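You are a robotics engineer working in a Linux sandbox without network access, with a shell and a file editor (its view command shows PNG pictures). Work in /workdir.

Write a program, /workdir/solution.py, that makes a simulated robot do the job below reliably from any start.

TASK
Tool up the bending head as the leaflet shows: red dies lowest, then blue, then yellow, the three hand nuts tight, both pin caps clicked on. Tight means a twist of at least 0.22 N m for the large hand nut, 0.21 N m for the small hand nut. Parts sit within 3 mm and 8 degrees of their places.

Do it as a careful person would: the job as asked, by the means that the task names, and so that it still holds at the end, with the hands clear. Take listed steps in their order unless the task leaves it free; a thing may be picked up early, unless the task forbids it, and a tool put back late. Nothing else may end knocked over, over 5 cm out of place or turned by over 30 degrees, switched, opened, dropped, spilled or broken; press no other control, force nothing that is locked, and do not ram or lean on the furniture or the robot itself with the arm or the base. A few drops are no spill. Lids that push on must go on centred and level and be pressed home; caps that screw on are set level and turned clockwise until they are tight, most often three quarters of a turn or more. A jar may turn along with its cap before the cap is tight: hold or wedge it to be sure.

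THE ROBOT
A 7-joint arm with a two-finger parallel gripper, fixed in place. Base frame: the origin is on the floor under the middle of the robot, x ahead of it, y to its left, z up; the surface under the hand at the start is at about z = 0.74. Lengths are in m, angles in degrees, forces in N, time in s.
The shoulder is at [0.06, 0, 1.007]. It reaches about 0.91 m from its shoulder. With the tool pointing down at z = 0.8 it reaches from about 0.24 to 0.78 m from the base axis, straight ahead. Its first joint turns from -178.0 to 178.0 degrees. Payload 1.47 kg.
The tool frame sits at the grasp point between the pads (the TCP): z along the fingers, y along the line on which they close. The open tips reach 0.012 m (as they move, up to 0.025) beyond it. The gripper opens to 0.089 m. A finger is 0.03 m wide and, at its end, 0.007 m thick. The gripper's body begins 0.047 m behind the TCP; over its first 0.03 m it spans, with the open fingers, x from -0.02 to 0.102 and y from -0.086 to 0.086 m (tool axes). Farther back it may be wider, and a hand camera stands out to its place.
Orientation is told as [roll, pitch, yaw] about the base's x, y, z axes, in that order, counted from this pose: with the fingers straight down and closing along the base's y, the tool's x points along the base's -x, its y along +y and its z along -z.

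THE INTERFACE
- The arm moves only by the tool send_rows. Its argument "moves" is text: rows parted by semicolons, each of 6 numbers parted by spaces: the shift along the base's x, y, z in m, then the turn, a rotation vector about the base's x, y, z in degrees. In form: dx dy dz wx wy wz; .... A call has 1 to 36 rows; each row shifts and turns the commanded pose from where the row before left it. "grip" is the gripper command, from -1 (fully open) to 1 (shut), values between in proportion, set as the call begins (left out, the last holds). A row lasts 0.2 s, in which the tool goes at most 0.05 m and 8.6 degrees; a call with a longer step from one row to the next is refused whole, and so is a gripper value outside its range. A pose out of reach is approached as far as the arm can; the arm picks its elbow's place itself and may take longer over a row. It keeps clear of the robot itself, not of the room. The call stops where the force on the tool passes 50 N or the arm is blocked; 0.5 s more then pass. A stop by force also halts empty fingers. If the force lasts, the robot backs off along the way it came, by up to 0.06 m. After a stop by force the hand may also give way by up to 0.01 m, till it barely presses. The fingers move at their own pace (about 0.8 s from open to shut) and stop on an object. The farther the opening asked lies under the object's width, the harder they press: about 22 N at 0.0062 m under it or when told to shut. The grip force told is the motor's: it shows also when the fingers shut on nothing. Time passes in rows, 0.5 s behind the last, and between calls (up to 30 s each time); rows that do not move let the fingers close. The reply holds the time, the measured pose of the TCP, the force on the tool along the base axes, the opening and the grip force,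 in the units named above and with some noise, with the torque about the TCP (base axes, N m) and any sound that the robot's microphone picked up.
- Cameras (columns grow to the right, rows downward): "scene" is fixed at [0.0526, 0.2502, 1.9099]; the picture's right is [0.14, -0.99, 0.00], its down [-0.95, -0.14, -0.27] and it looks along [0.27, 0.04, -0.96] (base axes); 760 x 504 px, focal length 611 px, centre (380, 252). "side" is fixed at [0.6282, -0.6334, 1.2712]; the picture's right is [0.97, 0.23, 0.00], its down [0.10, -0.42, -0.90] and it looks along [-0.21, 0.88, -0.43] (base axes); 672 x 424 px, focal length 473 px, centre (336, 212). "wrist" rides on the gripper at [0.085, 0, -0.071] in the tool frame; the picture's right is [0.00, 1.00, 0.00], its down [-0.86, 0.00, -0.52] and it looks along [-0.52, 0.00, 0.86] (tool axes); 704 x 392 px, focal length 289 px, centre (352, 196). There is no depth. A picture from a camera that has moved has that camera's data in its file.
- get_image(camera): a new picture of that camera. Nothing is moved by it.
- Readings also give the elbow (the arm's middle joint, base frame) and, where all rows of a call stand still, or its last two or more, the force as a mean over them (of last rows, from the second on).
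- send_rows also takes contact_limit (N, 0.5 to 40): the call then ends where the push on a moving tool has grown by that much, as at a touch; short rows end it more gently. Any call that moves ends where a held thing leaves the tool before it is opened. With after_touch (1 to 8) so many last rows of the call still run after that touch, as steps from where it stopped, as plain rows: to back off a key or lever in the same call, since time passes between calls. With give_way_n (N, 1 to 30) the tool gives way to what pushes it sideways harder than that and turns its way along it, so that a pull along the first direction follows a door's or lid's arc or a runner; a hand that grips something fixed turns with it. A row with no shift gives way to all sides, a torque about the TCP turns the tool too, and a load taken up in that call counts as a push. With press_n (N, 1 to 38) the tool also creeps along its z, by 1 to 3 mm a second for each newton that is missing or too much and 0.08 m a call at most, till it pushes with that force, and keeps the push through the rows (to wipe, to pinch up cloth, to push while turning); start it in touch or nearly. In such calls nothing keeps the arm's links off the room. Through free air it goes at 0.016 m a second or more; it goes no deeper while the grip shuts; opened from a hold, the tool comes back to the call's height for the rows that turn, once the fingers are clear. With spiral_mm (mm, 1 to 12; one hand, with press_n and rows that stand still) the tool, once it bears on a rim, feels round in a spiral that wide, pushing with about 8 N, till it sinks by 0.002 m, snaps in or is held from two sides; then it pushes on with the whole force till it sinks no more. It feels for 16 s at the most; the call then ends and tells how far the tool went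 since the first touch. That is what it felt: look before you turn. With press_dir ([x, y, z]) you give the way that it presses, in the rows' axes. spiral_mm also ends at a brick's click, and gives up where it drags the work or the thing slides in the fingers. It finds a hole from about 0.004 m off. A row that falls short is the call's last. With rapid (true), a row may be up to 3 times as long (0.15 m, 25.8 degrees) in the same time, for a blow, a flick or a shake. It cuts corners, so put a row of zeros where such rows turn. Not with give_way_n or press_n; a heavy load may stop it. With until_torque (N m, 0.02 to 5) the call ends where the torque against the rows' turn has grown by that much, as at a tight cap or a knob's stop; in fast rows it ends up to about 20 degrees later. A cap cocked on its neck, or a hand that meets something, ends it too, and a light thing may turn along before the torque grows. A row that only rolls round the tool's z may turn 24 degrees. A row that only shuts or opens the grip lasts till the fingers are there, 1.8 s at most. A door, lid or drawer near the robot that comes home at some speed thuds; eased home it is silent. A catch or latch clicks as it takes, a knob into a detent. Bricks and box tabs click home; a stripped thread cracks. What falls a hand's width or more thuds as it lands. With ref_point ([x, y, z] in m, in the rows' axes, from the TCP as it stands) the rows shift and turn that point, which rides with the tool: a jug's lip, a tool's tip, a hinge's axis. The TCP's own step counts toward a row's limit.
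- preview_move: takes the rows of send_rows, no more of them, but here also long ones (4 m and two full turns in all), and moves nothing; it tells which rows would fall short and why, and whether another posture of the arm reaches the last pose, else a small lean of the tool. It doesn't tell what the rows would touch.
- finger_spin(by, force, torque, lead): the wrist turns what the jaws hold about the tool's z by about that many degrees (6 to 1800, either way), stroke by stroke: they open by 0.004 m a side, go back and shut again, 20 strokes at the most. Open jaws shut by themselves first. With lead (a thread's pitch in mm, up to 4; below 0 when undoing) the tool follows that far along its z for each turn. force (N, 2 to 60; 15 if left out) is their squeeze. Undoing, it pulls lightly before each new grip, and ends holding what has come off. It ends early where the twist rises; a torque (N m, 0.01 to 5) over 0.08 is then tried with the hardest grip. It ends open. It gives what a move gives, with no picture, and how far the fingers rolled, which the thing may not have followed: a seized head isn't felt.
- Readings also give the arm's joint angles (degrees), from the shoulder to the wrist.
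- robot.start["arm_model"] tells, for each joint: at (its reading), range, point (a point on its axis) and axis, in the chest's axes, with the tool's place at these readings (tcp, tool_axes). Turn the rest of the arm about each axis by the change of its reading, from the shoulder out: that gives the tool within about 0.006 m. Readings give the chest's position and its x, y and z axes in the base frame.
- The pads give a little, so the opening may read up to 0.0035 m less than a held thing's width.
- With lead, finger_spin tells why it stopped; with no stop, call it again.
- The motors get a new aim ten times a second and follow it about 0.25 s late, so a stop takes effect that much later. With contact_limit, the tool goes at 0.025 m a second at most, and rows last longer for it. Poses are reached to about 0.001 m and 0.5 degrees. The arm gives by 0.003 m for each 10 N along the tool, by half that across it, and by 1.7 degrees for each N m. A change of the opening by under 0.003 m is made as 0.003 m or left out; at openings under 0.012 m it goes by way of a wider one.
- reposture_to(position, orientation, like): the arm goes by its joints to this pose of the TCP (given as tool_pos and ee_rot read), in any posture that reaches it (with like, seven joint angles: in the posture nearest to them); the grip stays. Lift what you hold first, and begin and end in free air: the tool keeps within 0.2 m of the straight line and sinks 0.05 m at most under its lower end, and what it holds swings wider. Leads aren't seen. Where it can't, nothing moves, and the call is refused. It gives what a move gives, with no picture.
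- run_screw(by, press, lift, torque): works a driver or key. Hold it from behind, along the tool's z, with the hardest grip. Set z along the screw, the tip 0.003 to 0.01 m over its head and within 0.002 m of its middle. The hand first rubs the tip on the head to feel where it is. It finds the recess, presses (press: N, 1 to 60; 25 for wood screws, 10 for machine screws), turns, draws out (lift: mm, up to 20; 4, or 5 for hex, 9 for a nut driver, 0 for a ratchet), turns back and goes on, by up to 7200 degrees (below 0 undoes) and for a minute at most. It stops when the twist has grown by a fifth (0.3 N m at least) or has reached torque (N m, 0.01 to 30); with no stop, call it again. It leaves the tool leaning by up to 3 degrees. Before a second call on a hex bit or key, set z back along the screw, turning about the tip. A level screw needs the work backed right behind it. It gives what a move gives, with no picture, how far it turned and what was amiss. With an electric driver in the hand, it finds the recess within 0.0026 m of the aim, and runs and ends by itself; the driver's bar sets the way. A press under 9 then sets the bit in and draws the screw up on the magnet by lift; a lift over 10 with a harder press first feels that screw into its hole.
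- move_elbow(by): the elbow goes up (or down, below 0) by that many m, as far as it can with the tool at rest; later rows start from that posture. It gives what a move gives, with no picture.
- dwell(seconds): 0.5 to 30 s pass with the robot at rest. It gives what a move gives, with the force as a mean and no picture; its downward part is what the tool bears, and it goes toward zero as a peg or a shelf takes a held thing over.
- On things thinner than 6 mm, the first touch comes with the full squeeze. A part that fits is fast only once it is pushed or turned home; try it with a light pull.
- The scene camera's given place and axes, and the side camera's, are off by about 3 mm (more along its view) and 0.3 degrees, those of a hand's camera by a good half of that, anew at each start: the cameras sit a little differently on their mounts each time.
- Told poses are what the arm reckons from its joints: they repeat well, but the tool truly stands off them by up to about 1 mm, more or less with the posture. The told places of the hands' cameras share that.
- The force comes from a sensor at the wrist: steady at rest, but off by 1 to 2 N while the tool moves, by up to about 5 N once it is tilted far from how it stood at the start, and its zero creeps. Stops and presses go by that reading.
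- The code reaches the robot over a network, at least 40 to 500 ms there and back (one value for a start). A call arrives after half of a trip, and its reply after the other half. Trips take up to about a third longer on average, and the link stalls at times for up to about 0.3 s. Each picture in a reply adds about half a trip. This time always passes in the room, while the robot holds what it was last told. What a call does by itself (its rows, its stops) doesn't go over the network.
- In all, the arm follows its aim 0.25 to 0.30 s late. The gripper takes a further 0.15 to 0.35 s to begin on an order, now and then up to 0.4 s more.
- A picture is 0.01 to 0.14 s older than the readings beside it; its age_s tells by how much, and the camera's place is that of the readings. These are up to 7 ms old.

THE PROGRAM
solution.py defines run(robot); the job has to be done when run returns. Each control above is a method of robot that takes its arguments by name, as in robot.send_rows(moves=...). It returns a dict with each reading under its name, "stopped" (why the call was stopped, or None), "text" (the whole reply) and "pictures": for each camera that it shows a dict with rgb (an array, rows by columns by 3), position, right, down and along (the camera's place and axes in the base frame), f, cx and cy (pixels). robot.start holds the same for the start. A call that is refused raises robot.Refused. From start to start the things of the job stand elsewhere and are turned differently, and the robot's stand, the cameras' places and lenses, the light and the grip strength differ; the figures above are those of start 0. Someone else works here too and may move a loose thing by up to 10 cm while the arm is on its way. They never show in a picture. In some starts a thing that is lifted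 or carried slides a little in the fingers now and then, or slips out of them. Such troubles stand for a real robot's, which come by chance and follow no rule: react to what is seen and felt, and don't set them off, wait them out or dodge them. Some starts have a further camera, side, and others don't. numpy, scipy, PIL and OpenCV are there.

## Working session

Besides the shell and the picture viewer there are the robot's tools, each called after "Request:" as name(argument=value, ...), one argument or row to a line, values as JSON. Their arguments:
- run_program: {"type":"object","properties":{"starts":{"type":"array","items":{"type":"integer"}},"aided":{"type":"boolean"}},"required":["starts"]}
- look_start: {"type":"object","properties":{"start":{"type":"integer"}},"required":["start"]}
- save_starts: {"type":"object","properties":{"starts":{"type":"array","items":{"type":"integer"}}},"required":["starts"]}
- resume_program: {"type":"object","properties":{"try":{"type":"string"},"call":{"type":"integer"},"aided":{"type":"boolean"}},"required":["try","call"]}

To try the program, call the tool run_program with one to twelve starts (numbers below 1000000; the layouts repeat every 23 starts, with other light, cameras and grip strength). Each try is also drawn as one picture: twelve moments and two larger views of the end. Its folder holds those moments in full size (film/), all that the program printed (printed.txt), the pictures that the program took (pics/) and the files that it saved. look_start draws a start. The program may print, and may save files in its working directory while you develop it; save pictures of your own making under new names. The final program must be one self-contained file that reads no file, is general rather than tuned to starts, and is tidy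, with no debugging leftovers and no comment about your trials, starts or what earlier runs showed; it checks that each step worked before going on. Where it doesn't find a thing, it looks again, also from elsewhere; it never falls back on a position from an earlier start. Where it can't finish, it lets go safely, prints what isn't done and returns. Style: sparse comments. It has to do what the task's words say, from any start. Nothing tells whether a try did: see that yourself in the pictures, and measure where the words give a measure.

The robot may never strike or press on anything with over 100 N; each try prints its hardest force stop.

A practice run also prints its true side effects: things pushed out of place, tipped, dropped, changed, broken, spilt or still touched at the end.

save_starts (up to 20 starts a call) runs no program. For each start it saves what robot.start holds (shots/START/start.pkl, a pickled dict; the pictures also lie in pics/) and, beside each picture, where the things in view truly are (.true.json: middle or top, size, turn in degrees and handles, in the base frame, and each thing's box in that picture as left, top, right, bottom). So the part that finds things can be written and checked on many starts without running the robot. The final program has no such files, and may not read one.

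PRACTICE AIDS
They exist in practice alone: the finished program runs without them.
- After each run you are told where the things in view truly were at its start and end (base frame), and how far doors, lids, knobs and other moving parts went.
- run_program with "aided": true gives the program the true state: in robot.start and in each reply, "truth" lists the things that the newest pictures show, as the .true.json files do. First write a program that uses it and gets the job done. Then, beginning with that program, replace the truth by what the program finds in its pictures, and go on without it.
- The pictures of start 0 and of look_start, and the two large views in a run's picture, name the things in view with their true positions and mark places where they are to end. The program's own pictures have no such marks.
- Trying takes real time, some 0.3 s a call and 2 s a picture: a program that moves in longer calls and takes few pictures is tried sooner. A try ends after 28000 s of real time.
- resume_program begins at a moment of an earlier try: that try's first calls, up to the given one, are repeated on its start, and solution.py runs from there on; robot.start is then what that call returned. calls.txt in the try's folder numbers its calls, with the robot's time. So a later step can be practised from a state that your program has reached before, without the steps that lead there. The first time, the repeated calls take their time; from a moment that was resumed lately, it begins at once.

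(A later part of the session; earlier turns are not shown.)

```bash
cd /workdir; ls; wc -l src/*.py dev/*.py; cat mk.sh; cat src/a_geom.py
```

```text
dev
mk.sh
pics
runs
shots
solution.py
src
start0
tmp
  350 src/a_geom.py
  177 src/b_arm.py
   96 src/c_vision.py
  129 src/d_search.py
   76 src/e_parts.py
  182 src/f_bench.py
  296 src/g_job.py
   76 dev/base.py
   18 dev/data.py
   11 dev/dbg.py
   25 dev/det.py
  101 dev/efit.py
  107 dev/exp1.py
   25 dev/f2.py
   32 dev/fithead.py
   62 dev/fitparts.py
   10 dev/mont.py
   31 dev/plan.py
   27 dev/tri.py
   65 dev/wrap.py
 1896 total
#!/bin/bash
# usage: mk.sh UNTIL [RESUME] [extra.py]
cd /workdir; cat src/*.py dev/wrap.py $3 > solution.py
echo "UNTIL=$1; RESUME='$2'" >> solution.py
python3 -c "import ast;ast.parse(open('solution.py').read())"
"""Tools up the bending head. Lengths are in mm and angles in degrees; poses are 4x4 matrices."""
import collections
import functools
import itertools

import cv2
import numpy as np
from scipy.spatial.transform import Rotation


# ---------------------------------------------------------------- poses

def shift(x=0.0, y=0.0, z=0.0):
    T = np.eye(4)
    T[:3, 3] = x, y, z
    return T


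def turn(x=0.0, y=0.0, z=0.0):
    T = np.eye(4)
    T[:3, :3] = cv2.Rodrigues(np.radians([x, y, z], dtype=float))[0]
    return T


def flat(x, y, z, yaw):
    return shift(x, y, z) @ turn(z=yaw)


def down(heading, pitch=0.0, roll=0.0):
    """The tool pointing down, its camera side toward the heading; pitch raises the camera side."""
    return turn(z=heading) @ turn(y=-pitch) @ turn(x=180 + roll)


def inv(T):
    return np.linalg.inv(T)


def apply(T, points):
    return np.asarray(points, float) @ T[:3, :3].T + T[:3, 3]


def rotvec(R):
    return Rotation.from_matrix(R[:3, :3]).as_rotvec(degrees=True)


def nudge(T, step):
    """Shift T and turn it about its own origin, both along the outer axes."""
    out = T.copy()
    out[:3, :3] = turn(*step[3:6])[:3, :3] @ T[:3, :3]
    out[:3, 3] += step[:3]
    return out


def between(A, B):
    """The step that nudges A onto B."""
    return np.r_[B[:3, 3] - A[:3, 3], rotvec(B[:3, :3] @ A[:3, :3].T)]


def wrap(angle, period=360.0):
    return (angle + period / 2) % period - period / 2


def bearing(v):
    return np.degrees(np.arctan2(v[1], v[0]))


def yaw_of(T):
    return bearing(T[:2, 0])


def tilt_of(T):
    return np.degrees(np.arccos(np.clip(T[2, 2], -1, 1)))


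def unit(v):
    return v / (np.linalg.norm(v, axis=-1, keepdims=True) + 1e-12)


def rect(x0, x1, y0, y1):
    return np.array([(x0, y0), (x1, y0), (x1, y1), (x0, y1)], float)


def arc(x, y, r, n=16, start=0, stop=360):
    a = np.radians(start + (stop - start) * (np.arange(n) + 0.5) / n)
    return np.c_[x + r * np.cos(a), y + r * np.sin(a)]


def raised(points, z):
    return np.c_[points, np.full(len(points), float(z))]


# ---------------------------------------------------------------- shapes

class Shape:
    """Edge samples to look for, colour probes, and convex solids that hide or obstruct."""

    def __init__(self, folds=1):
        self.folds = folds
        self.points, self.tangents = np.zeros((0, 3)), np.zeros((0, 3))
        self.radii = np.zeros(0)
        self.solids, self.corners, self.probes = [], [], []

    def add(self, points, tangents, radius=0.0):
        self.points = np.vstack([self.points, points])
        self.tangents = np.vstack([self.tangents, np.broadcast_to(unit(tangents), points.shape)])
        self.radii = np.r_[self.radii, np.full(len(points), radius)]

    def line(self, a, b, pitch=3.0, radius=0.0):
        a, b = np.array(a, float), np.array(b, float)
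        n = max(1, int(np.linalg.norm(b - a) / pitch - 0.5))
        self.add(a + (b - a) * np.linspace(0, 1, n + 2)[1:-1, None], b - a, radius)

    def outline(self, polygon, z, pitch=3.0, closed=True):
        p = raised(np.array(polygon, float), z)
        for a, b in zip(p if closed else p[:-1], np.roll(p, -1, 0)):
            self.line(a, b, pitch)

    def curve(self, polygon, z):
        p = raised(polygon, z)
        self.add(p, np.roll(p, -1, 0) - np.roll(p, 1, 0))

    def circle(self, x, y, r, z, n=16, start=0, stop=360):
        p = arc(0, 0, r, n, start, stop)
        self.add(raised(p + (x, y), z), raised(p[:, ::-1] * (-1, 1), 0))

    def uprights(self, polygon, z0, z1, pitch=6.0):
        for x, y in polygon:
            self.line((x, y, z0), (x, y, z1), pitch)

    def prism(self, polygon, z0, z1, cuts=()):
        p = np.array(polygon, float)
        n = unit((np.roll(p, -1, 0) - p)[:, ::-1] * (1, -1))
        self.solids.append((np.vstack([raised(n, 0), (0, 0, 1), (0, 0, -1), *cuts]),
                            np.r_[(n * p).sum(1), z1, -z0, np.zeros(len(cuts))]))
        self.corners.append(np.vstack([raised(p, z0), raised(p, z1)]))

    def rod(self, x, y, r, z0, z1, pitch=None):
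        """A cylinder; with a pitch, its two silhouette lines are looked for too."""
        self.prism(arc(x, y, r), z0, z1)
        if pitch:
            for side in (-r, r):
                self.line((x, y, z0), (x, y, z1), pitch, side)

    def probe(self, colour, points, z, share=0.9):
        """This share of the points should show the colour; a share below 0 should not show it."""
        self.probes.append((colour, raised(np.array(points, float), z), share))

    def label(self, colour, x0, x1, y0, y1, z):
        self.outline(rect(x0, x1, y0, y1), z, 2.5)
        self.probe(colour, np.vstack([rect(x0 + m, x1 - m, y0 + m, y1 - m) for m in (3, 7)]), z)

    def middle(self):
        corners = np.vstack(self.corners)
        return (corners.min(0) + corners.max(0)) / 2

    def radius(self):
        return np.linalg.norm((np.vstack(self.corners) - self.middle)[:, :2], axis=1).max()

    def hull(self):
        return np.vstack(self.corners + [self.points])

    def top_samples(self):
        """Some of the edge samples that show from above."""
        shown = np.flatnonzero((np.abs(self.tangents[:, 2]) < 0.95) & (np.abs(self.points[:, 2] - 0.3) > 0.1)
                               & ~self.hides(self.points, np.array([0, 0, 1e4])))
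        return shown[::len(shown) // 90 + 1]

    def hides(self, points, eye):
        hidden = np.zeros(len(points), bool)
        for normals, offsets in self.solids:
            rate = (eye - points) @ normals.T
            room = offsets - 0.4 - points @ normals.T
            at = room / np.where(np.abs(rate) < 1e-9, 1e-9, rate)
            enter = np.where(rate <= -1e-9, at, 0).max(1)
            leave = np.where(rate > -1e-9, at, 1).min(1)
            hidden |= np.maximum(enter, 0) < np.minimum(leave, 1)
        return hidden

    def distance(self, points):
        """A lower bound on how far each point lies outside the solids."""
        return np.min([(points @ normals.T - offsets).max(1) for normals, offsets in self.solids], 0)


PLATE, STACK, BAR_TOP = 40.0, 118.0, 134.0
SPINDLE, DRIVE_HOLE, SQUARE_POST, TIE_POST = (0, 0), (-3, 33), (64, -7), (75, 55)
PINS = (12, -75), (68, -75)
SLOT = (-66, 23)
THICKNESS = {"red": 30.0, "blue": 26.0, "yellow": 22.0}


def head_shape():
    """Origin under the spindle, x toward the square post, y toward the leaflet."""
    s = Shape()
    for box, z in ((rect(-128, 123.2, -103.3, 88.3), 8.5), (rect(-31.9, 101.7, -95.7, 75.7), PLATE),
                   (rect(-111.9, -32.4, -12.2, 58.1), 37.4)):
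        s.outline(box, z, 9)
        s.prism(box, 0, z)
    half = [(-101.6, 24), (-66.5, 24), (-66.5, 6.5), (-73.5, 6.5), (-73.5, 14.5), (-82.2, 14.5)]
    holder = np.array(half + [(x, -y) for x, y in half[::-1]]) + (0, 23)
    s.outline(holder, 120.5, 4)
    s.uprights(holder[[0, 1, 2, 9, 10, 11]], PLATE, 118, 8)
    for box in ((-101.6, -82.2, -1, 47), (-101.6, -66.5, 37.5, 47), (-101.6, -66.5, -1, 8.5),
                (-73.5, -66.5, 29.5, 47), (-73.5, -66.5, -1, 16.5)):
        s.prism(rect(*box), 0, 120.5)
    s.rod(*SPINDLE, 7.95, PLATE, 131.5, 6)
    s.rod(*TIE_POST, 12.9, PLATE, 118.2, 6)
    s.circle(*TIE_POST, 12.9, 118.2, 24)
    s.rod(*TIE_POST, 7.95, STACK, 131.5)
    for post in (SPINDLE, TIE_POST):
        s.circle(*post, 7.95, 131.5)
        s.circle(*post, 4, 144.6)
        s.rod(*post, 4.2, 131, 144.6)
    square = rect(-4.7, 4.7, -4.7, 4.7) + SQUARE_POST
    s.uprights(square, PLATE, 116.8)
    s.prism(square, PLATE, 116.8)
    s.rod(*SQUARE_POST, 2.2, 116, 127.6)
    s.circle(*SQUARE_POST, 1.95, 127.6, 8)
    for pin in PINS:
        s.rod(*pin, 3.92, PLATE, 131.7, 6)
        s.circle(*pin, 2.5, 133.2, 8)
    s.circle(*DRIVE_HOLE, 4.85, PLATE)
    s.probe("orange", np.vstack([rect(-97, -87, 4, 42), rect(-96, -88, 16, 30)]), 120.5)
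    s.probe("orange", rect(-55, -40, -6, 52), 37.4)
    s.probe("orange", np.vstack([rect(-110, -50, -85, -45), rect(10, 90, -50, 30)]), 24, -0.9)
    return s


def bend_shape(colour):
    s, h = Shape(), THICKNESS[colour]
    s.circle(0, 0, 25.5, h, 48)
    s.circle(0, 0, 14, h, 28)
    s.circle(0, 0, 9.4, h, 12)
    s.circle(0, 0, 28, h, 30, 185, 425)
    s.outline([(8.1, 27), (8.1, 44.1), (-28, 44.1), (-28, 0)], h, 2, closed=False)
    s.circle(*DRIVE_HOLE, 4.2, h)
    s.rod(0, 0, 28, 0, h)
    s.prism(rect(-28, 8, 0, 44), 0, h)
    s.probe(colour, arc(0, 0, 20, 12), h)
    s.probe(colour, arc(0, 0, 8, 6), h, -0.8)
    return s


def clamp_shape(colour):
    s, h = Shape(), THICKNESS[colour]
    half = [(29.7, 20.85), (0, 20.85), (0, 5.9), (-8.3, 5.9), (-8.3, 11.85), (-15.95, 11.85)]
    s.outline(half + [(x, -y) for x, y in half[::-1]], h, 2)
    s.label(colour, 4.85, 24.9, -17, 17, h)
    for box in ((0, 30, -21, 21), (-9, 1, -6, 6), (-16, -8.3, -12, 12)):
        s.prism(rect(*box), 0, h)
    s.probe(colour, np.vstack([rect(0, 30, -10, 10), rect(10, 20, -22, 22)]), h, -0.8)
    return s


def wiper_shape(colour):
    s, h = Shape(), THICKNESS[colour]
    body = [(-50, -21), (21, -21), (21, 11), (-18, 11)]
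    s.outline(body, h)
    s.outline(rect(-5.25, 5.25, -5.25, 5.25), h, 2)
    s.label(colour, -26, -9, -18, 1, h)
    s.prism(body, 0, h)
    s.probe("brass", [(-36, -16), (-31, -12), (0, -15), (8, -11), (16, -16), (15, -3), (15, 6), (-12, 6)], h)
    return s


def pressure_shape(colour):
    s, h = Shape(), THICKNESS[colour]
    s.outline(rect(-44.9, 44.9, -11, 20.9), h, 4)
    for x in (-28, 28):
        s.circle(x, 0, 4.5, h)
    s.label(colour, -19, 19, -7, 17, h)
    s.prism(rect(-45, 45, -11, 21), 0, h)
    s.probe(colour, np.vstack([rect(-25, 25, 9, 16), rect(-39, 39, -5, 15)]), h, -0.8)
    return s


def bar_shape():
    s = Shape(2)
    s.outline(rect(-61.3, 61.3, -13.9, 13.9), 16, 4)
    for x in (-46.5, 46.5):
        s.circle(x, 0, 8.5, 16, 24)
    s.prism(rect(-61.5, 61.5, -14, 14), 0, 16)
    s.probe("orange", np.vstack([rect(-x, x, -8, 8) for x in (10, 22, 33)]), 16)
    s.probe("table", np.vstack([rect(-x, x, -27, 27) for x in (10, 30, 50)]), 8, 0.3)
    return s


def drive_pin_shape():
    """Origin at the tip."""
    s = Shape(360)
    s.circle(0, 0, 8.7, 107.4, 24)
    s.circle(0, 0, 8.95, 86.5, 24)
    s.rod(0, 0, 8.95, 86.5, 106.5, 2.5)
    s.rod(0, 0, 3.96, 36, 86.5, 2.5)
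    s.rod(0, 0, 3.96, 0, 36)
    s.probe("green", arc(0, 0, 4.5, 8), 108)
    return s


def post_shape(radius, height):
    s = Shape(360)
    s.rod(0, 0, radius, 0, height)
    return s


def nut_shape(colour, radius, lobe, boss):
    s, a = Shape(6), np.radians(np.arange(60) * 6 + 3)
    ring = np.c_[np.cos(a), np.sin(a)]
    s.curve(ring * (radius + lobe * np.cos(6 * a))[:, None], 26.5)
    s.curve(ring * (radius + 0.8 + lobe * np.cos(6 * a))[:, None], 14.6)
    s.rod(0, 0, radius - lobe + 0.8, 14.6, 26.5)
    s.rod(0, 0, boss, 0, 14.6)
    s.probe(colour, arc(0, 0, radius - 5.5, 12), 26.5)
    s.probe("table", arc(0, 0, radius + 16, 12), 18, 0.4)
    return s


def cap_shape():
    s = Shape(360)
    s.circle(0, 0, 8, 18.3, 24)
    s.circle(0, 0, 9.1, 16.6, 24)
    s.circle(0, 0, 8.95, 0.3, 24)
    s.rod(0, 0, 9.2, 0, 17, 2)
    s.probe("dark", arc(0, 0, 4, 8), 18)
    s.probe("table", arc(0, 0, 25, 12), 9, 0.4)
    return s


def leaflet_shape():
    """Origin in the middle of the lower edge; the sheet leans back toward y."""
    s, lean = Shape(), turn(x=-29)
    sheet = apply(lean, [(-210, 0, 0), (210, 0, 0), (210, 0, 303), (-210, 0, 303)])
    for a, b in zip(sheet, np.roll(sheet, -1, 0)):
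        s.line(a, b, 14)
    s.prism(rect(-212, 212, 0, 200), 0, 267, [lean[:3, 1] * -1])
    s.probes.append(("paper", apply(lean, [(x, 0, z) for z in (7, 60, 120) for x in (-203, 203)]
                                    + [(x, 0, 7) for x in range(-160, 161, 40)]), 0.9))
    s.probe("paper", [(x, -8) for x in range(-200, 201, 40)] + [(-222, 8), (222, 8)], 0, -0.8)
    return s


DIES = {"bend": bend_shape, "clamp": clamp_shape, "wiper": wiper_shape, "pressure": pressure_shape}
SHAPES = {f"{colour} {die} die": make(colour) for die, make in DIES.items() for colour in THICKNESS}
SHAPES.update({"drive pin": drive_pin_shape(), "pin cap": cap_shape(), "tie bar": bar_shape(),
               "small hand nut": nut_shape("blue", 11.96, 1.34, 8.9),
               "large hand nut": nut_shape("dark", 17.32, 1.91, 13.2),
               "stand": post_shape(36, 36), "column": post_shape(90, 400), "head": head_shape(), "leaflet": leaflet_shape()})
```

```bash
cd /workdir; cat src/b_arm.py src/c_vision.py
```

```text
# ---------------------------------------------------------------- the arm

FULL_OPENING = 88.7
SHOULDER = np.array([60.0, 0.0, 1007.0])
LENS = shift(85, 0, -71) @ turn(y=-31.1) @ turn(z=90)


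def tip_depth(opening):
    """How far the finger tips reach beyond the TCP."""
    return float(np.interp(opening, [0, 22, 33, 44, 56, 67, 78, 89], [24.5, 24.8, 24.4, 23.5, 21.8, 19.4, 16.2, 12.2]))


def finger_boxes(opening):
    """Corners of the boxes that make up both fingers and their links, in the tool frame."""
    tip, face, knuckle = tip_depth(opening), opening / 2, 57 + 0.36 * opening
    slices = [(tip, face, face + 7), (tip - 17, face, face + 8.5), (tip - 38, face, face + 12),
              (tip - 43, face - 1, face + 22), (-41 - 0.28 * opening, face - 8, knuckle)]
    return [np.array([(x, side * y, z) for x in (-15, 15) for z, *span in pair for y in span])
            for side in (-1, 1) for pair in zip(slices, slices[1:])]


def skin(corners, pitch):
    """Points on the faces of a box."""
    c = np.array(corners, float).reshape(2, 2, 2, 3)
    steps = [np.linspace(0, 1, int(np.linalg.norm(np.diff(c, axis=k), axis=3).max() / pitch) + 2) for k in range(3)]
    grid = np.stack(np.meshgrid(*steps), -1).reshape(-1, 3)
    grid = grid[(grid % 1 == 0).any(1)]
    return np.einsum("ni,nj,nk,ijkd->nd", *(np.c_[1 - g, g] for g in grid.T), c)


@functools.cache
def hand_points(opening):
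    """Points all over the fingers, the palm, the camera and the housing."""
    boxes = ((-20, 20), (-50, 50), (-47, -57)), ((21, 104), (-23, 23), (-57, -105))
    rings = (-52, 20, 54), (-77, 21, 56), (-92, 29, 56), (-108, 36, 55), (-125, 40, 50), (-150, 46, 46), (-190, 50, 50)
    ring = np.sign(arc(0, 0, 1, 40)) * np.abs(arc(0, 0, 1, 40)) ** 0.6
    return np.vstack([*(skin(box, 6) for box in finger_boxes(opening)),
                      *(skin(list(itertools.product(*box)), 8) for box in boxes),
                      *(raised(ring * (x, y), z) for z, x, y in rings)])


class Kinematics:
    def __init__(self, start):
        model, chest = start["arm_model"], np.array(start["chest position"])
        self.zero, self.limits = np.array(model["at"]), np.array(model["range"])
        self.points, self.axes = (np.array(model["point"]) + chest) * 1000, unit(np.array(model["axis"]))
        self.tool = shift(*(np.array(model["tcp"]) + chest) * 1000)
        self.tool[:3, :3] = Rotation.from_matrix(np.array(model["tool_axes"]).T).as_matrix()

    def forward(self, joints):
        R, t, axes, points = np.eye(3), np.zeros(3), [], []
        for axis, point, angle in zip(self.axes, self.points, np.radians(joints - self.zero)):
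            axes.append(R @ axis)
            points.append(R @ point + t)
            R = R @ cv2.Rodrigues(axis * angle)[0]
            t = points[-1] - R @ point
        T = shift(*t)
        T[:3, :3] = R
        return T @ self.tool, np.array(axes), np.array(points)

    def solve(self, T, roll_limit=150):
        """Joint angles with the elbow upright, or None if the pose is not comfortably in reach."""
        wrist = T[:3, 3] - 200 * T[:3, 2] - SHOULDER
        if np.linalg.norm(wrist) > 750:
            return None
        joints = np.array([bearing(wrist), 20, 0, 80, 0, 60, wrap(bearing(wrist) - heading_of(T))])
        for _ in range(25):
            at, axes, points = self.forward(joints)
            error = between(at, T) * (1, 1, 1, 5, 5, 5)
            if np.abs(error).max() < 0.3:
                joints[6] = wrap(joints[6])
                return joints if joints[3] > 36 and abs(joints[6]) <= roll_limit else None
            J = np.vstack([np.radians(np.cross(axes, at[:3, 3] - points)).T, 5 * axes.T])
            J[:, 2] = 0
            step = J.T @ np.linalg.solve(J @ J.T + 0.01 * np.eye(6), error)
            joints = joints + step * min(1, 20 / np.abs(step).max())
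            joints[:6] = np.clip(joints[:6], self.limits[:6, 0] + 4, self.limits[:6, 1] - 4)
        return None

    def forearm(self, joints):
        """Points along the middle of the forearm and the wrist."""
        points = self.forward(joints)[2][3:]
        return np.vstack([np.linspace(a, b, 6) for a, b in zip(points, points[1:])])


def heading_of(T):
    return bearing(T[:2, 1]) + 90


def to_polar(T):
    """Bearing, radius and height about the shoulder; the wrist's roll and the lean as seen from there."""
    side = bearing(T[:2, 3] - SHOULDER[:2])
    R = turn(z=-side) @ T
    axis = np.cross((0, 0, -1), R[:3, 2])
    lean = unit(axis) * np.degrees(np.arctan2(np.linalg.norm(axis), -R[2, 2]))
    return np.r_[side, np.linalg.norm(T[:2, 3] - SHOULDER[:2]), T[2, 3], yaw_of(turn(*-lean) @ R), lean[:2]]


def from_polar(p):
    return flat(*SHOULDER[:2], p[2], p[0]) @ shift(p[1]) @ turn(*p[4:]) @ down(p[3])


def spaced(poses, pace):
    """The path through the poses in steps that fit into a row."""
    path = []
    for a, b in zip(poses, poses[1:]):
        step = between(a, b)
        n = int(np.ceil(max(np.linalg.norm(step[:3]) / pace, np.linalg.norm(step[3:]) / 8)))
        path += [nudge(a, step * k / n) for k in range(1, n + 1)]
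    return path


class Arm:
    """Keeps track of the commanded pose, which the rows count from, beside the measured one."""

    def __init__(self, robot):
        self.robot, self.kinematics = robot, Kinematics(robot.start)
        self.read(robot.start)
        self.aim = self.pose

    def read(self, reply):
        self.reply = reply
        self.pose = shift(*np.array(reply["tool_pos"]) * 1000)
        self.pose[:3, :3] = (Rotation.from_euler("xyz", reply["ee_rot"], degrees=True).as_matrix()
                             @ np.diag([-1.0, 1, -1]))
        self.opening = reply["gripper_width"] * 1000
        self.force = np.array(reply["ft_force"])
        self.joints = np.array(reply["joint angles"])
        return not reply["stopped"]

    def rows(self, steps, **options):
        text = ";".join(" ".join("%.6f" % v for v in np.r_[s[:3] / 1000, s[3:]]) for s in np.array(steps, float))
        return self.read(self.robot.send_rows(moves=text, **options))

    def follow(self, poses, **options):
        """One row to each pose; False if the call was stopped."""
        for i in range(0, len(poses), 36):
            path = [self.aim] + list(poses[i:i + 36])
            done = self.rows([between(a, b) for a, b in zip(path, path[1:])], **options)
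            if not done or np.linalg.norm(between(self.pose, path[-1])) > 12:
                self.aim = self.stopped_on(path)
                return False
            self.aim = path[-1]
        return True

    def stopped_on(self, path):
        best = self.pose, 2.0
        for a, b in zip(path, path[1:]):
            step = between(a, b)
            share = (self.pose - a)[:3, 3] @ step[:3] / (step[:3] @ step[:3] + 1e-9)
            at = nudge(a, step * np.clip(share, 0, 1))
            gap = np.linalg.norm(between(at, self.pose))
            if gap < best[1]:
                best = at, gap
        return best[0]

    def line(self, T, pace=30.0, **options):
        return self.follow(spaced([self.aim, T], pace), **options)

    def feel(self, T, limit, pace=5.0):
        """Go toward T gently; False if something was touched on the way."""
        return self.line(T, pace, contact_limit=limit)

    def rest(self):
        self.rows(np.zeros((3, 6)))

    def jump(self, T, joints):
        angles = Rotation.from_matrix(T[:3, :3] @ np.diag([-1.0, 1, -1])).as_euler("xyz", degrees=True)
        done = self.read(self.robot.reposture_to(position=(T[:3, 3] / 1000).tolist(), orientation=angles.tolist(),
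                                                 like=joints.tolist()))
        self.aim = T if done else self.pose
        return done

    def grip(self, opening):
        self.rows([np.zeros(6)], grip=float(np.clip(1 - 2 * opening / FULL_OPENING, -1, 1)))


# ---------------------------------------------------------------- pictures

class View:
    """A picture with its camera's pose (x right, y down, z along)."""

    def __init__(self, picture, opening=None):
        self.rgb, self.f = picture["rgb"], picture["f"]
        self.centre = np.array([picture["cx"], picture["cy"]]) - 0.5
        self.pose = shift(*np.array(picture["position"]) * 1000)
        self.pose[:3, :3] = Rotation.from_matrix(np.c_[picture["right"], picture["down"], picture["along"]]).as_matrix()
        self.image = cv2.GaussianBlur(self.rgb.astype(np.float32), (0, 0), 0.6)
        self.blocked = np.ones(self.rgb.shape[:2], np.uint8)
        self.blocked[3:-3, 3:-3] = 0
        if opening is not None:
            for box in finger_boxes(opening):
                hull = cv2.convexHull(self.pixels(apply(inv(LENS), box)).round().astype(np.int32))
                cv2.fillConvexPoly(self.blocked, hull, 1)
            self.blocked = cv2.dilate(self.blocked, np.ones((7, 7), np.uint8))

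    def pixels(self, seen):
        return seen[..., :2] / np.maximum(seen[..., 2:], 1) * self.f + self.centre

    def project(self, points):
        return self.pixels(apply(inv(self.pose), points))

    def on_plane(self, pixel, z):
        ray = self.pose[:3, :3] @ np.r_[(np.array(pixel) - self.centre) / self.f, 1]
        return self.pose[:3, 3] + ray * (z - self.pose[2, 3]) / min(ray[2], -1e-3)

    def open_at(self, pixels):
        u, v = np.clip(pixels.round(), 0, np.array(self.blocked.shape[::-1]) - 1).astype(int).T
        return self.blocked[v, u] == 0

    def samples(self, shape, T, screens=()):
        """The shape's visible edge samples: points in its own frame, pixels, directions in the picture."""
        eye = apply(inv(T), self.pose[:3, 3])
        across = unit(raised((shape.points - eye)[:, 1::-1] * (-1, 1), 0))
        points = shape.points + across * shape.radii[:, None]
        pixels = self.project(apply(T, points))
        along = unit(self.project(apply(T, points + 0.1 * shape.tangents)) - pixels)
        seen = self.open_at(pixels) & ~shape.hides(points, eye)
        for screen in screens:
            seen &= ~screen.hides(apply(T, points), self.pose[:3, 3])
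        return points[seen], pixels[seen], along[seen]

    def edges(self, pixels, along, reach):
        """For each sample the likeliest edge across it: place, normal and strength."""
        normal = along[:, ::-1] * (-1, 1)
        steps = np.arange(-reach - 1, reach + 1.01, 0.5)
        grid = pixels[:, None] + steps[:, None] * normal[:, None]
        profile = sum(cv2.remap(self.image, (grid + k * along[:, None]).astype(np.float32), None, cv2.INTER_CUBIC,
                                borderMode=cv2.BORDER_REPLICATE) for k in (-1, 0, 1)) / 3
        slope = np.linalg.norm(profile[:, 2:] - profile[:, :-2], axis=2)
        inner, steps = slope[:, 1:-1], steps[2:-2]
        merit = inner * ((inner >= slope[:, 2:]) & (inner >= slope[:, :-2])) * np.exp(-(steps / reach) ** 2)
        row, best = np.arange(len(pixels)), merit.argmax(1)
        a, b, c = (slope[row, best + k] for k in range(3))
        offset = steps[best] + np.clip(0.25 * (a - c) / np.minimum(a - 2 * b + c, -1e-6), -0.5, 0.5)
        return pixels + offset[:, None] * normal, normal, np.where(merit.max(1) > 0, b, 0)


def align(shape, T, views, freedom, reaches=(4, 3, 2, 1.5, 1.5), screens=(), lens_freedom=None):
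    """Fit the shape's pose to the edges in the views; freedom is the prior spread along the outer axes.

    Returns the pose, the share of samples that lie on an edge, and the step found for the camera's mount.
    """
    spread = np.maximum(np.r_[freedom, np.zeros(6) if lens_freedom is None else lens_freedom], 1e-9)
    free, x, share = np.flatnonzero(spread > 1e-6), np.zeros(12), 0.0
    for reach in reaches:
        found = []
        for view in views:
            mounted = view.pose
            view.pose = mounted @ nudge(np.eye(4), x[6:])
            points, pixels, along = view.samples(shape, nudge(T, x), screens)
            view.pose = mounted
            if len(points):
                found.append((view, points, *view.edges(pixels, along, reach)))
        if sum(len(f[1]) for f in found) < 12:
            return T, 0.0, np.zeros(6)
        strength = np.concatenate([f[4] for f in found])

        def misfit(x):
            pose, lens = nudge(T, x), nudge(np.eye(4), x[6:])
            return np.concatenate([((view.pixels(apply(inv(view.pose @ lens) @ pose, points)) - at) * normal).sum(1)
                                   for view, points, at, normal, _ in found])

        for _ in range(3):
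            r = misfit(x)
            J = np.array([(misfit(x + 0.01 * np.eye(12)[k]) - r) / 0.01 for k in free]).T
            weight = np.clip((strength - 4) / 16, 0, 1) ** 2 / (1 + (r / max(0.3, reach / 4)) ** 2)
            prior = 1 / spread[free] ** 2
            x[free] -= np.linalg.solve(J.T * weight @ J + np.diag(prior), J.T * weight @ r + prior * x[free])
        share = float(np.mean((np.abs(misfit(x)) < 0.8) & (strength > 5)))
    return nudge(T, x), share, x[6:]
```

```bash
cd /workdir; cat src/d_search.py src/e_parts.py
```

```text
# ---------------------------------------------------------------- finding things

def ramp(value, low, high):
    return np.clip((value - low) / (high - low), 0, 1)


class Thing:
    def __init__(self, kind, pose, score=1.0):
        self.kind, self.shape, self.pose, self.score = kind, SHAPES[kind], pose, score

    @property
    def middle(self):
        return apply(self.pose, self.shape.middle)

    def distance(self, points):
        return self.shape.distance(apply(inv(self.pose), points))

    def hides(self, points, eye):
        back = inv(self.pose)
        return self.shape.hides(apply(back, points), apply(back, eye))


class Plan:
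    """A picture redrawn as if seen straight from above, with maps of its colours and edge directions."""

    PITCH = 1.5
    HUES = {"red": (0, 9, 0.3), "orange": (18, 7, 0.4), "brass": (46, 18, 0.2), "yellow": (54, 11, 0.25),
            "green": (133, 17, 0.3), "blue": (221, 14, 0.25)}

    def __init__(self, view, centre, reach):
        self.view, self.eye, self.z = view, view.pose[:3, 3], centre[2]
        self.corner = np.array(centre[:2]) - reach
        steps = np.arange(0, 2 * reach, self.PITCH)
        grid = np.stack(np.broadcast_arrays(self.corner[0] + steps, self.corner[1] + steps[:, None], self.z), -1)
        pixels = view.project(grid).astype(np.float32)
        blur = 0.4 * self.PITCH * view.f / (self.eye[2] - self.z)
        image = cv2.remap(cv2.GaussianBlur(view.rgb.astype(np.float32), (0, 0), max(blur, 0.3)), pixels, None,
                          cv2.INTER_LINEAR)
        self.open = cv2.remap(view.blocked, pixels, None, cv2.INTER_NEAREST, borderValue=1) == 0
        self.open[[0, -1]] = self.open[:, [0, -1]] = False
        self.colours = self.classify(image)
        slope = cv2.Sobel(image, -1, 1, 0, scale=1 / 8) + 1j * cv2.Sobel(image, -1, 0, 1, scale=1 / 8)
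        field = (slope ** 2).sum(2) / ((np.abs(slope) ** 2).sum(2) + 60)
        self.field = cv2.GaussianBlur(field.real, (0, 0), 0.9) + 1j * cv2.GaussianBlur(field.imag, (0, 0), 0.9)

    def classify(self, image):
        hue, saturation, value = cv2.split(cv2.cvtColor(image, cv2.COLOR_RGB2HSV))
        maps = {name: ramp(np.abs(wrap(hue - middle)), span + 5, span) * ramp(saturation, least - 0.05, least + 0.08)
                * ramp(value, 40, 70) for name, (middle, span, least) in self.HUES.items()}
        grey = self.open & (saturation < 0.3) & (value > 50) & (value < 190)
        if not grey.any():
            grey = ~grey
        tint = cv2.GaussianBlur((image @ np.float32([-0.5, 1, -0.5])) / (value + 10), (0, 0), 1.2)
        table = (grey & (tint > np.percentile(tint[grey], 85) - 0.045)).astype(np.float32)
        level = ((cv2.blur(value * table, (55, 55)) + 0.02 * np.median(value[table > 0]))
                 / (cv2.blur(table, (55, 55)) + 0.02))
        maps["table"] = table * ramp(value / level, 0.6, 0.75)
        maps["dark"] = ramp(value / level, 0.95, 0.85) * ramp(saturation, 0.45, 0.35) * (1 - 0.5 * maps["table"])
        maps["paper"] = ramp(value / level, 1.15, 1.3) * ramp(saturation, 0.35, 0.25)
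        return maps

    def cells(self, origins, points):
        scale = (self.eye[2] - self.z) / np.maximum(self.eye[2] - points[:, 2], 1)
        at = (origins[:, None] + points[:, :2] - self.eye[:2]) * scale[:, None] + self.eye[:2] - self.corner
        u, v = np.clip(at / self.PITCH + 0.5, 0, len(self.open) - 1).astype(int).transpose(2, 0, 1)
        return v, u

    def shows(self, thing, screens):
        """Whether all of the thing would be in plain sight."""
        corners = apply(thing.pose, thing.shape.points[thing.shape.top_samples])
        hidden = [screen.hides(corners, self.eye).any() for screen in screens if screen is not thing]
        return self.open[self.cells(np.zeros((1, 2)), corners)].all() and not any(hidden)

    def colour_match(self, shape, origins, T):
        match = np.ones(len(origins))
        for colour, points, share in shape.probes:
            cells = self.cells(origins, apply(T, points))
            seen, shown = self.open[cells], self.colours[colour][cells]
            found = ((shown if share > 0 else 1 - shown) * seen).sum(1) / np.maximum(seen.sum(1), len(points) / 2)
            match *= np.minimum(found / abs(share), 1)
        return match

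    def edge_match(self, shape, origins, T):
        top = shape.top_samples
        cells = self.cells(origins, apply(T, shape.points[top]))
        along = shape.tangents[top] @ T[:2, :3].T @ (1, 1j)
        seen = self.open[cells]
        return -((self.field[cells] * along.conj() ** 2).real * seen).sum(1) / np.maximum(seen.sum(1), 0.7 * len(top))

    def guesses(self, shape, z, count):
        """The likeliest upright poses of the shape on a surface at height z."""
        colour, (key, *_), _ = shape.probes[0]
        stride = 4 if shape.radius > 150 else 2 if shape.radius > 25 else 1
        v, u = np.nonzero((self.colours[colour] * self.open)[::stride, ::stride] > 0.45)
        spots = self.corner + np.c_[u, v] * stride * self.PITCH
        spots = self.eye[:2] + (spots - self.eye[:2]) * (self.eye[2] - z - key[2]) / (self.eye[2] - self.z)
        found = [np.zeros((0, 4))]
        for yaw in np.arange(0, 360 / shape.folds, np.clip(300 / shape.radius, 2, 8)):
            T = flat(0, 0, z, yaw)
            origins = spots - apply(T, key)[:2]
            match = self.colour_match(shape, origins, T)
            origins, match = origins[match > 0.55], match[match > 0.55]
            found.append(np.c_[origins, np.full(len(match), yaw), match * self.edge_match(shape, origins, T)])
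        found, poses = np.vstack(found), []
        while len(found) and len(poses) < count:
            x, y, yaw, score = found[found[:, 3].argmax()]
            if score < 0.08:
                break
            poses.append(flat(x, y, z, yaw))
            found = found[(np.hypot(found[:, 0] - x, found[:, 1] - y) > max(12, 0.5 * shape.radius))
                          | (np.abs(wrap(found[:, 2] - yaw, 360 / shape.folds)) > 40)]
        return poses

    def find(self, kind, z, count=2, screens=()):
        """Sightings of this kind of thing, the best first."""
        shape, things = SHAPES[kind], []
        for T in self.guesses(shape, z, count):
            marks = apply(T, shape.probes[0][1])
            if any(screen.hides(marks, self.eye).mean() > 0.5 for screen in screens):
                continue
            wide = np.clip(3.5 * self.view.f / np.linalg.norm(T[:3, 3] - self.eye), 2, 8)
            T, share, _ = align(shape, T, [self.view], (4, 4, 0, 0, 0, 5 * (shape.folds < 360)),
                                (wide, (wide + 2) / 2, 2, 1.5), screens)
            place, turned = T[None, :2, 3], flat(0, 0, z, yaw_of(T))
            edges = ramp(self.edge_match(shape, place, turned)[0], 0, 0.45)
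            things.append(Thing(kind, T, share * edges * self.colour_match(shape, place, turned)[0]))
        return sorted(things, key=lambda thing: -thing.score)


# ---------------------------------------------------------------- grips and seats

Grip = collections.namedtuple("Grip", "pose width cost direct")
Step = collections.namedtuple("Step", "kind seat rim top")


def sides(kind):
    """Ways to take a part: middle, headings, width, top, depth, play along the pads, and if it can be fitted so."""
    around, h = range(0, 360, 30), THICKNESS.get(kind.split()[0])
    if "bend" in kind:
        return [((0, 4), (90, 270), 56, h, 15, 0, True), ((0, 0), (115, 135, 295, 315), 56, h, 24, 0, False),
                ((-5, 8), (0, 180), 72, h, 19, 0, False)]
    if "clamp" in kind:
        return [((18.5, 0), (0, 180), 42, h, 15, 0, True), ((7, 0), (90, 270), 46, h, 18, 0, False)]
    if "wiper" in kind:
        return [((0, -5), (0, 180), 32, h, 15, 8, True)]
    if "pressure" in kind:
        return [((0, 5), (0, 180), 32, h, 14, 30, True)]
    return {"tie bar": [((x, 0), (0, 180), 28, 16, 10, 25, True) for x in (-9, 9)],
            "drive pin": [((0, 0), around, 18, 107.5, 17, 0, True)],
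            "pin cap": [((0, 0), around, 18.5, 18, 12, 0, True)],
            "small hand nut": [((0, 0), around[::2], 25, 26.5, 11, 0, True)],
            "large hand nut": [((0, 0), around[::2], 35.5, 26.5, 11, 0, True)]}[kind]


@functools.cache
def grips(kind):
    """Tool poses in the part's frame, the plainest first. Leaning ones serve to fetch a part to a better place."""
    found = []
    for (x, y), headings, width, top, depth, play, direct in sides(kind):
        rolls = (0, 7, -7, 14, -14, 21, -21, 28, -28) if play or "clamp" in kind else (0,)
        pitches = (0, 8, -8, 16, -16, 24, -24, 32, 40, 48, 56)
        for heading, pitch, roll, slide in itertools.product(headings, pitches, rolls, {0, play, -play}):
            up, over = np.abs(np.sin(np.radians([pitch, roll])))
            z = max(top - depth + 5 * up, 2.5 + 15 * up + (width / 2 + 12) * over)
            if z + width / 2 * over - 15 * up > top - 5:
                continue
            pose = (flat(x, y, z, heading) @ shift(slide + 12 * up * np.sign(pitch)) @ down(0, pitch, roll)
                    @ shift(z=-tip_depth(width)))
            plain = kind == "drive pin" or direct and not (pitch or roll or slide)
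            found.append(Grip(pose, width, abs(pitch) + 2.5 * abs(roll) + 0.6 * abs(slide) + 50 * (not plain), plain))
    return sorted(found, key=lambda grip: grip.cost)


def leaflet_steps():
    """The parts in order with their seats on the head; they meet their guide at rim and are free above top."""
    def stack(die, place, rim, top):
        floors = PLATE + np.cumsum([0, *THICKNESS.values()])
        return [Step(f"{colour} {die} die", shift(*place, z), rim, top) for colour, z in zip(THICKNESS, floors)]

    return [*stack("bend", SPINDLE, 131.5, 145),
            Step("drive pin", shift(*DRIVE_HOLE, STACK - 86.5), STACK, STACK),
            *stack("clamp", SLOT, 120.5, 121),
            *stack("wiper", SQUARE_POST, 117, 128),
            *stack("pressure", np.mean(PINS, 0), 132.5, 134),
            *[Step("pin cap", shift(*pin, STACK), 132.5, 134) for pin in PINS],
            Step("small hand nut", shift(*SQUARE_POST, STACK), 127.5, 128),
            Step("tie bar", flat(*np.array(TIE_POST) / 2, STACK, bearing(TIE_POST)), 131.5, 145),
            *[Step("large hand nut", shift(*post, BAR_TOP), 144.5, 145) for post in (SPINDLE, TIE_POST)]]


def gap(points, things):
    """How near the points come to any of the things."""
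    least = 100.0
    for thing in things:
        near = points[np.hypot(*(points[:, :2] - thing.middle[:2]).T) < thing.shape.radius + 65]
        if len(near):
            least = min(least, thing.distance(near).min())
    return least


def overlap(a, b):
    return any(one.distance(np.r_[other.middle[:2], one.pose[2, 3] + 6][None])[0] < min(other.shape.radius, 12) - 3
               for one, other in ((a, b), (b, a)))
```

```bash
cd /workdir; cat src/f_bench.py
```

```text
# ---------------------------------------------------------------- looking and moving

class Setback(Exception):
    """Something went wrong that a fresh try at the step may put right."""


class Failure(Exception):
    """The job cannot go on."""


class Bench:
    """What is known of the bench, and moves that keep clear of it."""

    def __init__(self, robot):
        self.robot, self.arm = robot, Arm(robot)
        self.solve = self.arm.kinematics.solve
        self.lens, self.table = np.eye(4), 740.0
        self.head = None
        self.fixed, self.fitted, self.loose = [], [], []
        self.column = Thing("column", shift(*SHOULDER[:2], 700))
        self.wanted = {step.kind for step in leaflet_steps()}
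        self.held = None
        self.ground = np.zeros((0, 2))

    def view(self, camera="wrist"):
        picture = self.robot.get_image(camera=camera)["pictures"][camera]
        if camera != "wrist":
            return View(picture)
        view = View(picture, self.arm.opening)
        view.pose = view.pose @ self.lens
        return view

    def obstacles(self, but=None):
        loose = [thing for thing in self.loose if thing is not but]
        stands = [Thing("stand", shift(z=-5) @ thing.pose) for thing in self.loose if thing.kind == "drive pin"]
        return [self.column, *self.fixed, *self.fitted, *loose, *stands]

    def clearance(self, T, opening, things):
        hand = apply(T, hand_points(round(opening)))
        return min(gap(hand, things), hand[:, 2].min() - self.table + 1.5)

    def posture(self, T):
        """The joint angles for this pose, if it is in reach with the forearm clear of tall things."""
        joints = self.solve(T)
        if joints is not None and gap(self.arm.kinematics.forearm(joints), self.fixed + self.fitted) > 58:
            return joints
        return None

    def headroom(self, T, things):
        """How far to raise this pose so that the hand and its load pass over everything."""
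        points = apply(T, hand_points(round(self.arm.opening)))
        if self.held:
            points = np.vstack([points, apply(T @ self.held.pose, self.held.shape.hull)])
        lift = max(0.0, self.table + 60 - points[:, 2].min())
        while lift < 330 and gap(points + (0, 0, lift), things) < 14:
            lift += 10
        return lift

    def within_reach(self, polar):
        for _ in range(20):
            if self.solve(from_polar(polar), 180) is not None:
                break
            polar = polar + np.eye(6)[1] * 6 * np.sign(480 - polar[1])
        return from_polar(polar)

    def travel(self, goal):
        """Swing round the shoulder to the goal, as high as the things on the way call for."""
        arm = self.arm
        a, b = to_polar(arm.aim), to_polar(goal)
        b[0] = a[0] + wrap(b[0] - a[0])
        a[3] = wrap(a[3] + arm.joints[6]) - arm.joints[6]
        n = int(max(np.abs(b - a) / (3, 30, 60, 7, 7, 7))) + 1
        way = np.linspace(a, b, n + 1)
        tall = [thing for thing in self.obstacles() if thing.shape.middle[2] > 25 or thing in self.fitted]
        tall.remove(self.column)
        needs = way[:, 2] + [self.headroom(from_polar(p), tall) for p in way]
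        needs = np.max(needs - 20 * np.maximum(np.abs(np.arange(n + 1)[:, None] - np.arange(n + 1)) - 1, 0), 1)
        way[:, 2] = np.minimum(np.maximum.accumulate(needs), np.maximum.accumulate(needs[::-1])[::-1])
        path = spaced([arm.aim, *map(self.within_reach, way), goal], 36)
        if not arm.follow(path + [goal] * 2):
            raise Setback("the move was stopped: " + str(arm.reply["stopped"]))

    def lookout(self, target, distance, heading, pitch):
        """The tool pose whose camera looks at the target."""
        T = down(heading, pitch)
        return shift(*(target - apply(T @ LENS, (0, -0.08 * distance, distance)))) @ T

    def look_over(self, target, distance):
        """A view of the target from above, or from as near to above as the arm gets."""
        side = bearing(target[:2] - SHOULDER[:2])
        for farther, pitch in itertools.product((0, 60, 120), (31, 20, 42, 8, 54, -5, 66)):
            T = self.lookout(target, distance + farther, side, pitch)
            if self.posture(T) is not None and self.clearance(T, self.arm.opening, self.obstacles()) > 30:
                self.travel(T)
                return self.view()
        return None

    def find_head(self):
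        arm = self.arm
        side = to_polar(arm.aim)[0]
        for swing in (0, 45, -45, 85, -85):
            T = from_polar(np.array([side + swing, 470, 1130, 0, 0, -25]))
            if not arm.jump(T, self.solve(T)):
                raise Failure("the arm was stopped on its way to look")
            views = [self.view(camera) for camera in ("scene", "wrist")]
            plans = [Plan(view, view.on_plane(view.centre, self.table + 25), 750) for view in views]
            heads = [head for plan in plans for head in plan.find("head", self.table)]
            self.head = max(heads, key=lambda head: head.score, default=None)
            if self.head and self.head.score > 0.45:
                self.fixed = [self.head]
                self.find_leaflet(plans)
                return
        raise Failure("the bending head was not found")

    def find_leaflet(self, plans):
        leaflets = [thing for thing in self.fixed if thing.kind == "leaflet"]
        leaflets += [thing for plan in plans for thing in plan.find("leaflet", self.table) if thing.score > 0.4]
        self.fixed = [self.head, *sorted(leaflets, key=lambda thing: -thing.score)[:1]]

    def calibrate(self):
        """Fit the head and the hand camera's mount together, from views all round."""
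        head = self.head
        view = self.look_over(apply(head.pose, (0, 60, 0)), 400)
        if view:
            plan = Plan(view, apply(head.pose, (0, 100, 25)), 400)
            head.pose = max(plan.find("head", self.table) + [Thing("head", head.pose, 0.3)], key=lambda t: t.score).pose
            self.find_leaflet([plan])
        views = []
        for heading, pitch in ((90, 28), (140, -12), (185, 0), (150, 25), (90, 0), (35, 22), (-5, 0)):
            T = self.lookout(apply(head.pose, (5, 0, 90)), 215, yaw_of(head.pose) + heading, pitch)
            if self.posture(T) is not None and self.clearance(T, self.arm.opening, self.fixed) > 12:
                self.travel(T)
                views.append(self.view())
        head.pose, share, step = align(head.shape, head.pose, views, (8, 8, 8, 0, 0, 2), (12, 8, 5, 3, 2, 1.5, 1.5),
                                       lens_freedom=(2, 2, 3, 0.3, 0.3, 0.3))
        if len(views) < 3 or share < 0.5:
            raise Failure("the bending head could not be measured")
        self.lens, self.table = nudge(np.eye(4), step), head.pose[2, 3]
        self.ground = apply(head.pose, head.shape.corners[0])[:, :2]

    def may_lie(self, thing):
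        x, y, _ = apply(inv(self.head.pose), thing.middle)
        return (abs(x) < 700 and abs(y) < 420 and gap(thing.middle[None], [self.column]) > 50
                and not any(overlap(thing, other) for other in self.fixed))

    def take_in(self, view, centre, reach):
        """Bring the list of loose things up to date from a view; returns those that it shows."""
        plan = Plan(view, np.r_[centre[:2], self.table + 25], reach)
        screens = self.fixed + self.fitted
        seen = [thing for kind in sorted(self.wanted)
                for thing in plan.find(kind, self.table + 5 * (kind == "drive pin"), 3 + 2 * ("dark" in SHAPES[kind].probes[0]), screens)
                if thing.score > 0.5 and self.may_lie(thing)]
        unseen = [thing for thing in self.loose if not plan.shows(thing, screens + self.loose)]
        self.loose = []
        for thing in sorted(seen + unseen, key=lambda t: -t.score - 0.004 * t.shape.radius + 0.2 * (t in unseen)):
            stands = [other for other in self.obstacles() if other.kind == "stand" and thing.kind != "drive pin"]
            if not any(overlap(thing, other) for other in self.loose + stands):
                self.loose.append(thing)
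        return [thing for thing in self.loose if thing in seen]

    def survey(self, kind=None):
        """Look over the whole bench, or until a thing of this kind shows."""
        places = [(-380, 100), (-380, -130), (0, -190), (380, -130), (380, 100), (0, 130)]
        for place in places:
            target = apply(self.head.pose, (*place, 0))
            view = self.look_over(target, 340)
            if view:
                self.take_in(view, target, 340)
            if any(thing.kind == kind for thing in self.loose):
                return

    def locate(self, kind):
        if not any(thing.kind == kind for thing in self.loose):
            self.survey(kind)
        if not any(thing.kind == kind for thing in self.loose):
            self.take_in(self.view("scene"), self.head.middle, 700)
        found = [thing for thing in self.loose if thing.kind == kind]
        if not found:
            raise Setback(f"the {kind} was not found")
        return max(found, key=lambda thing: thing.score)
```

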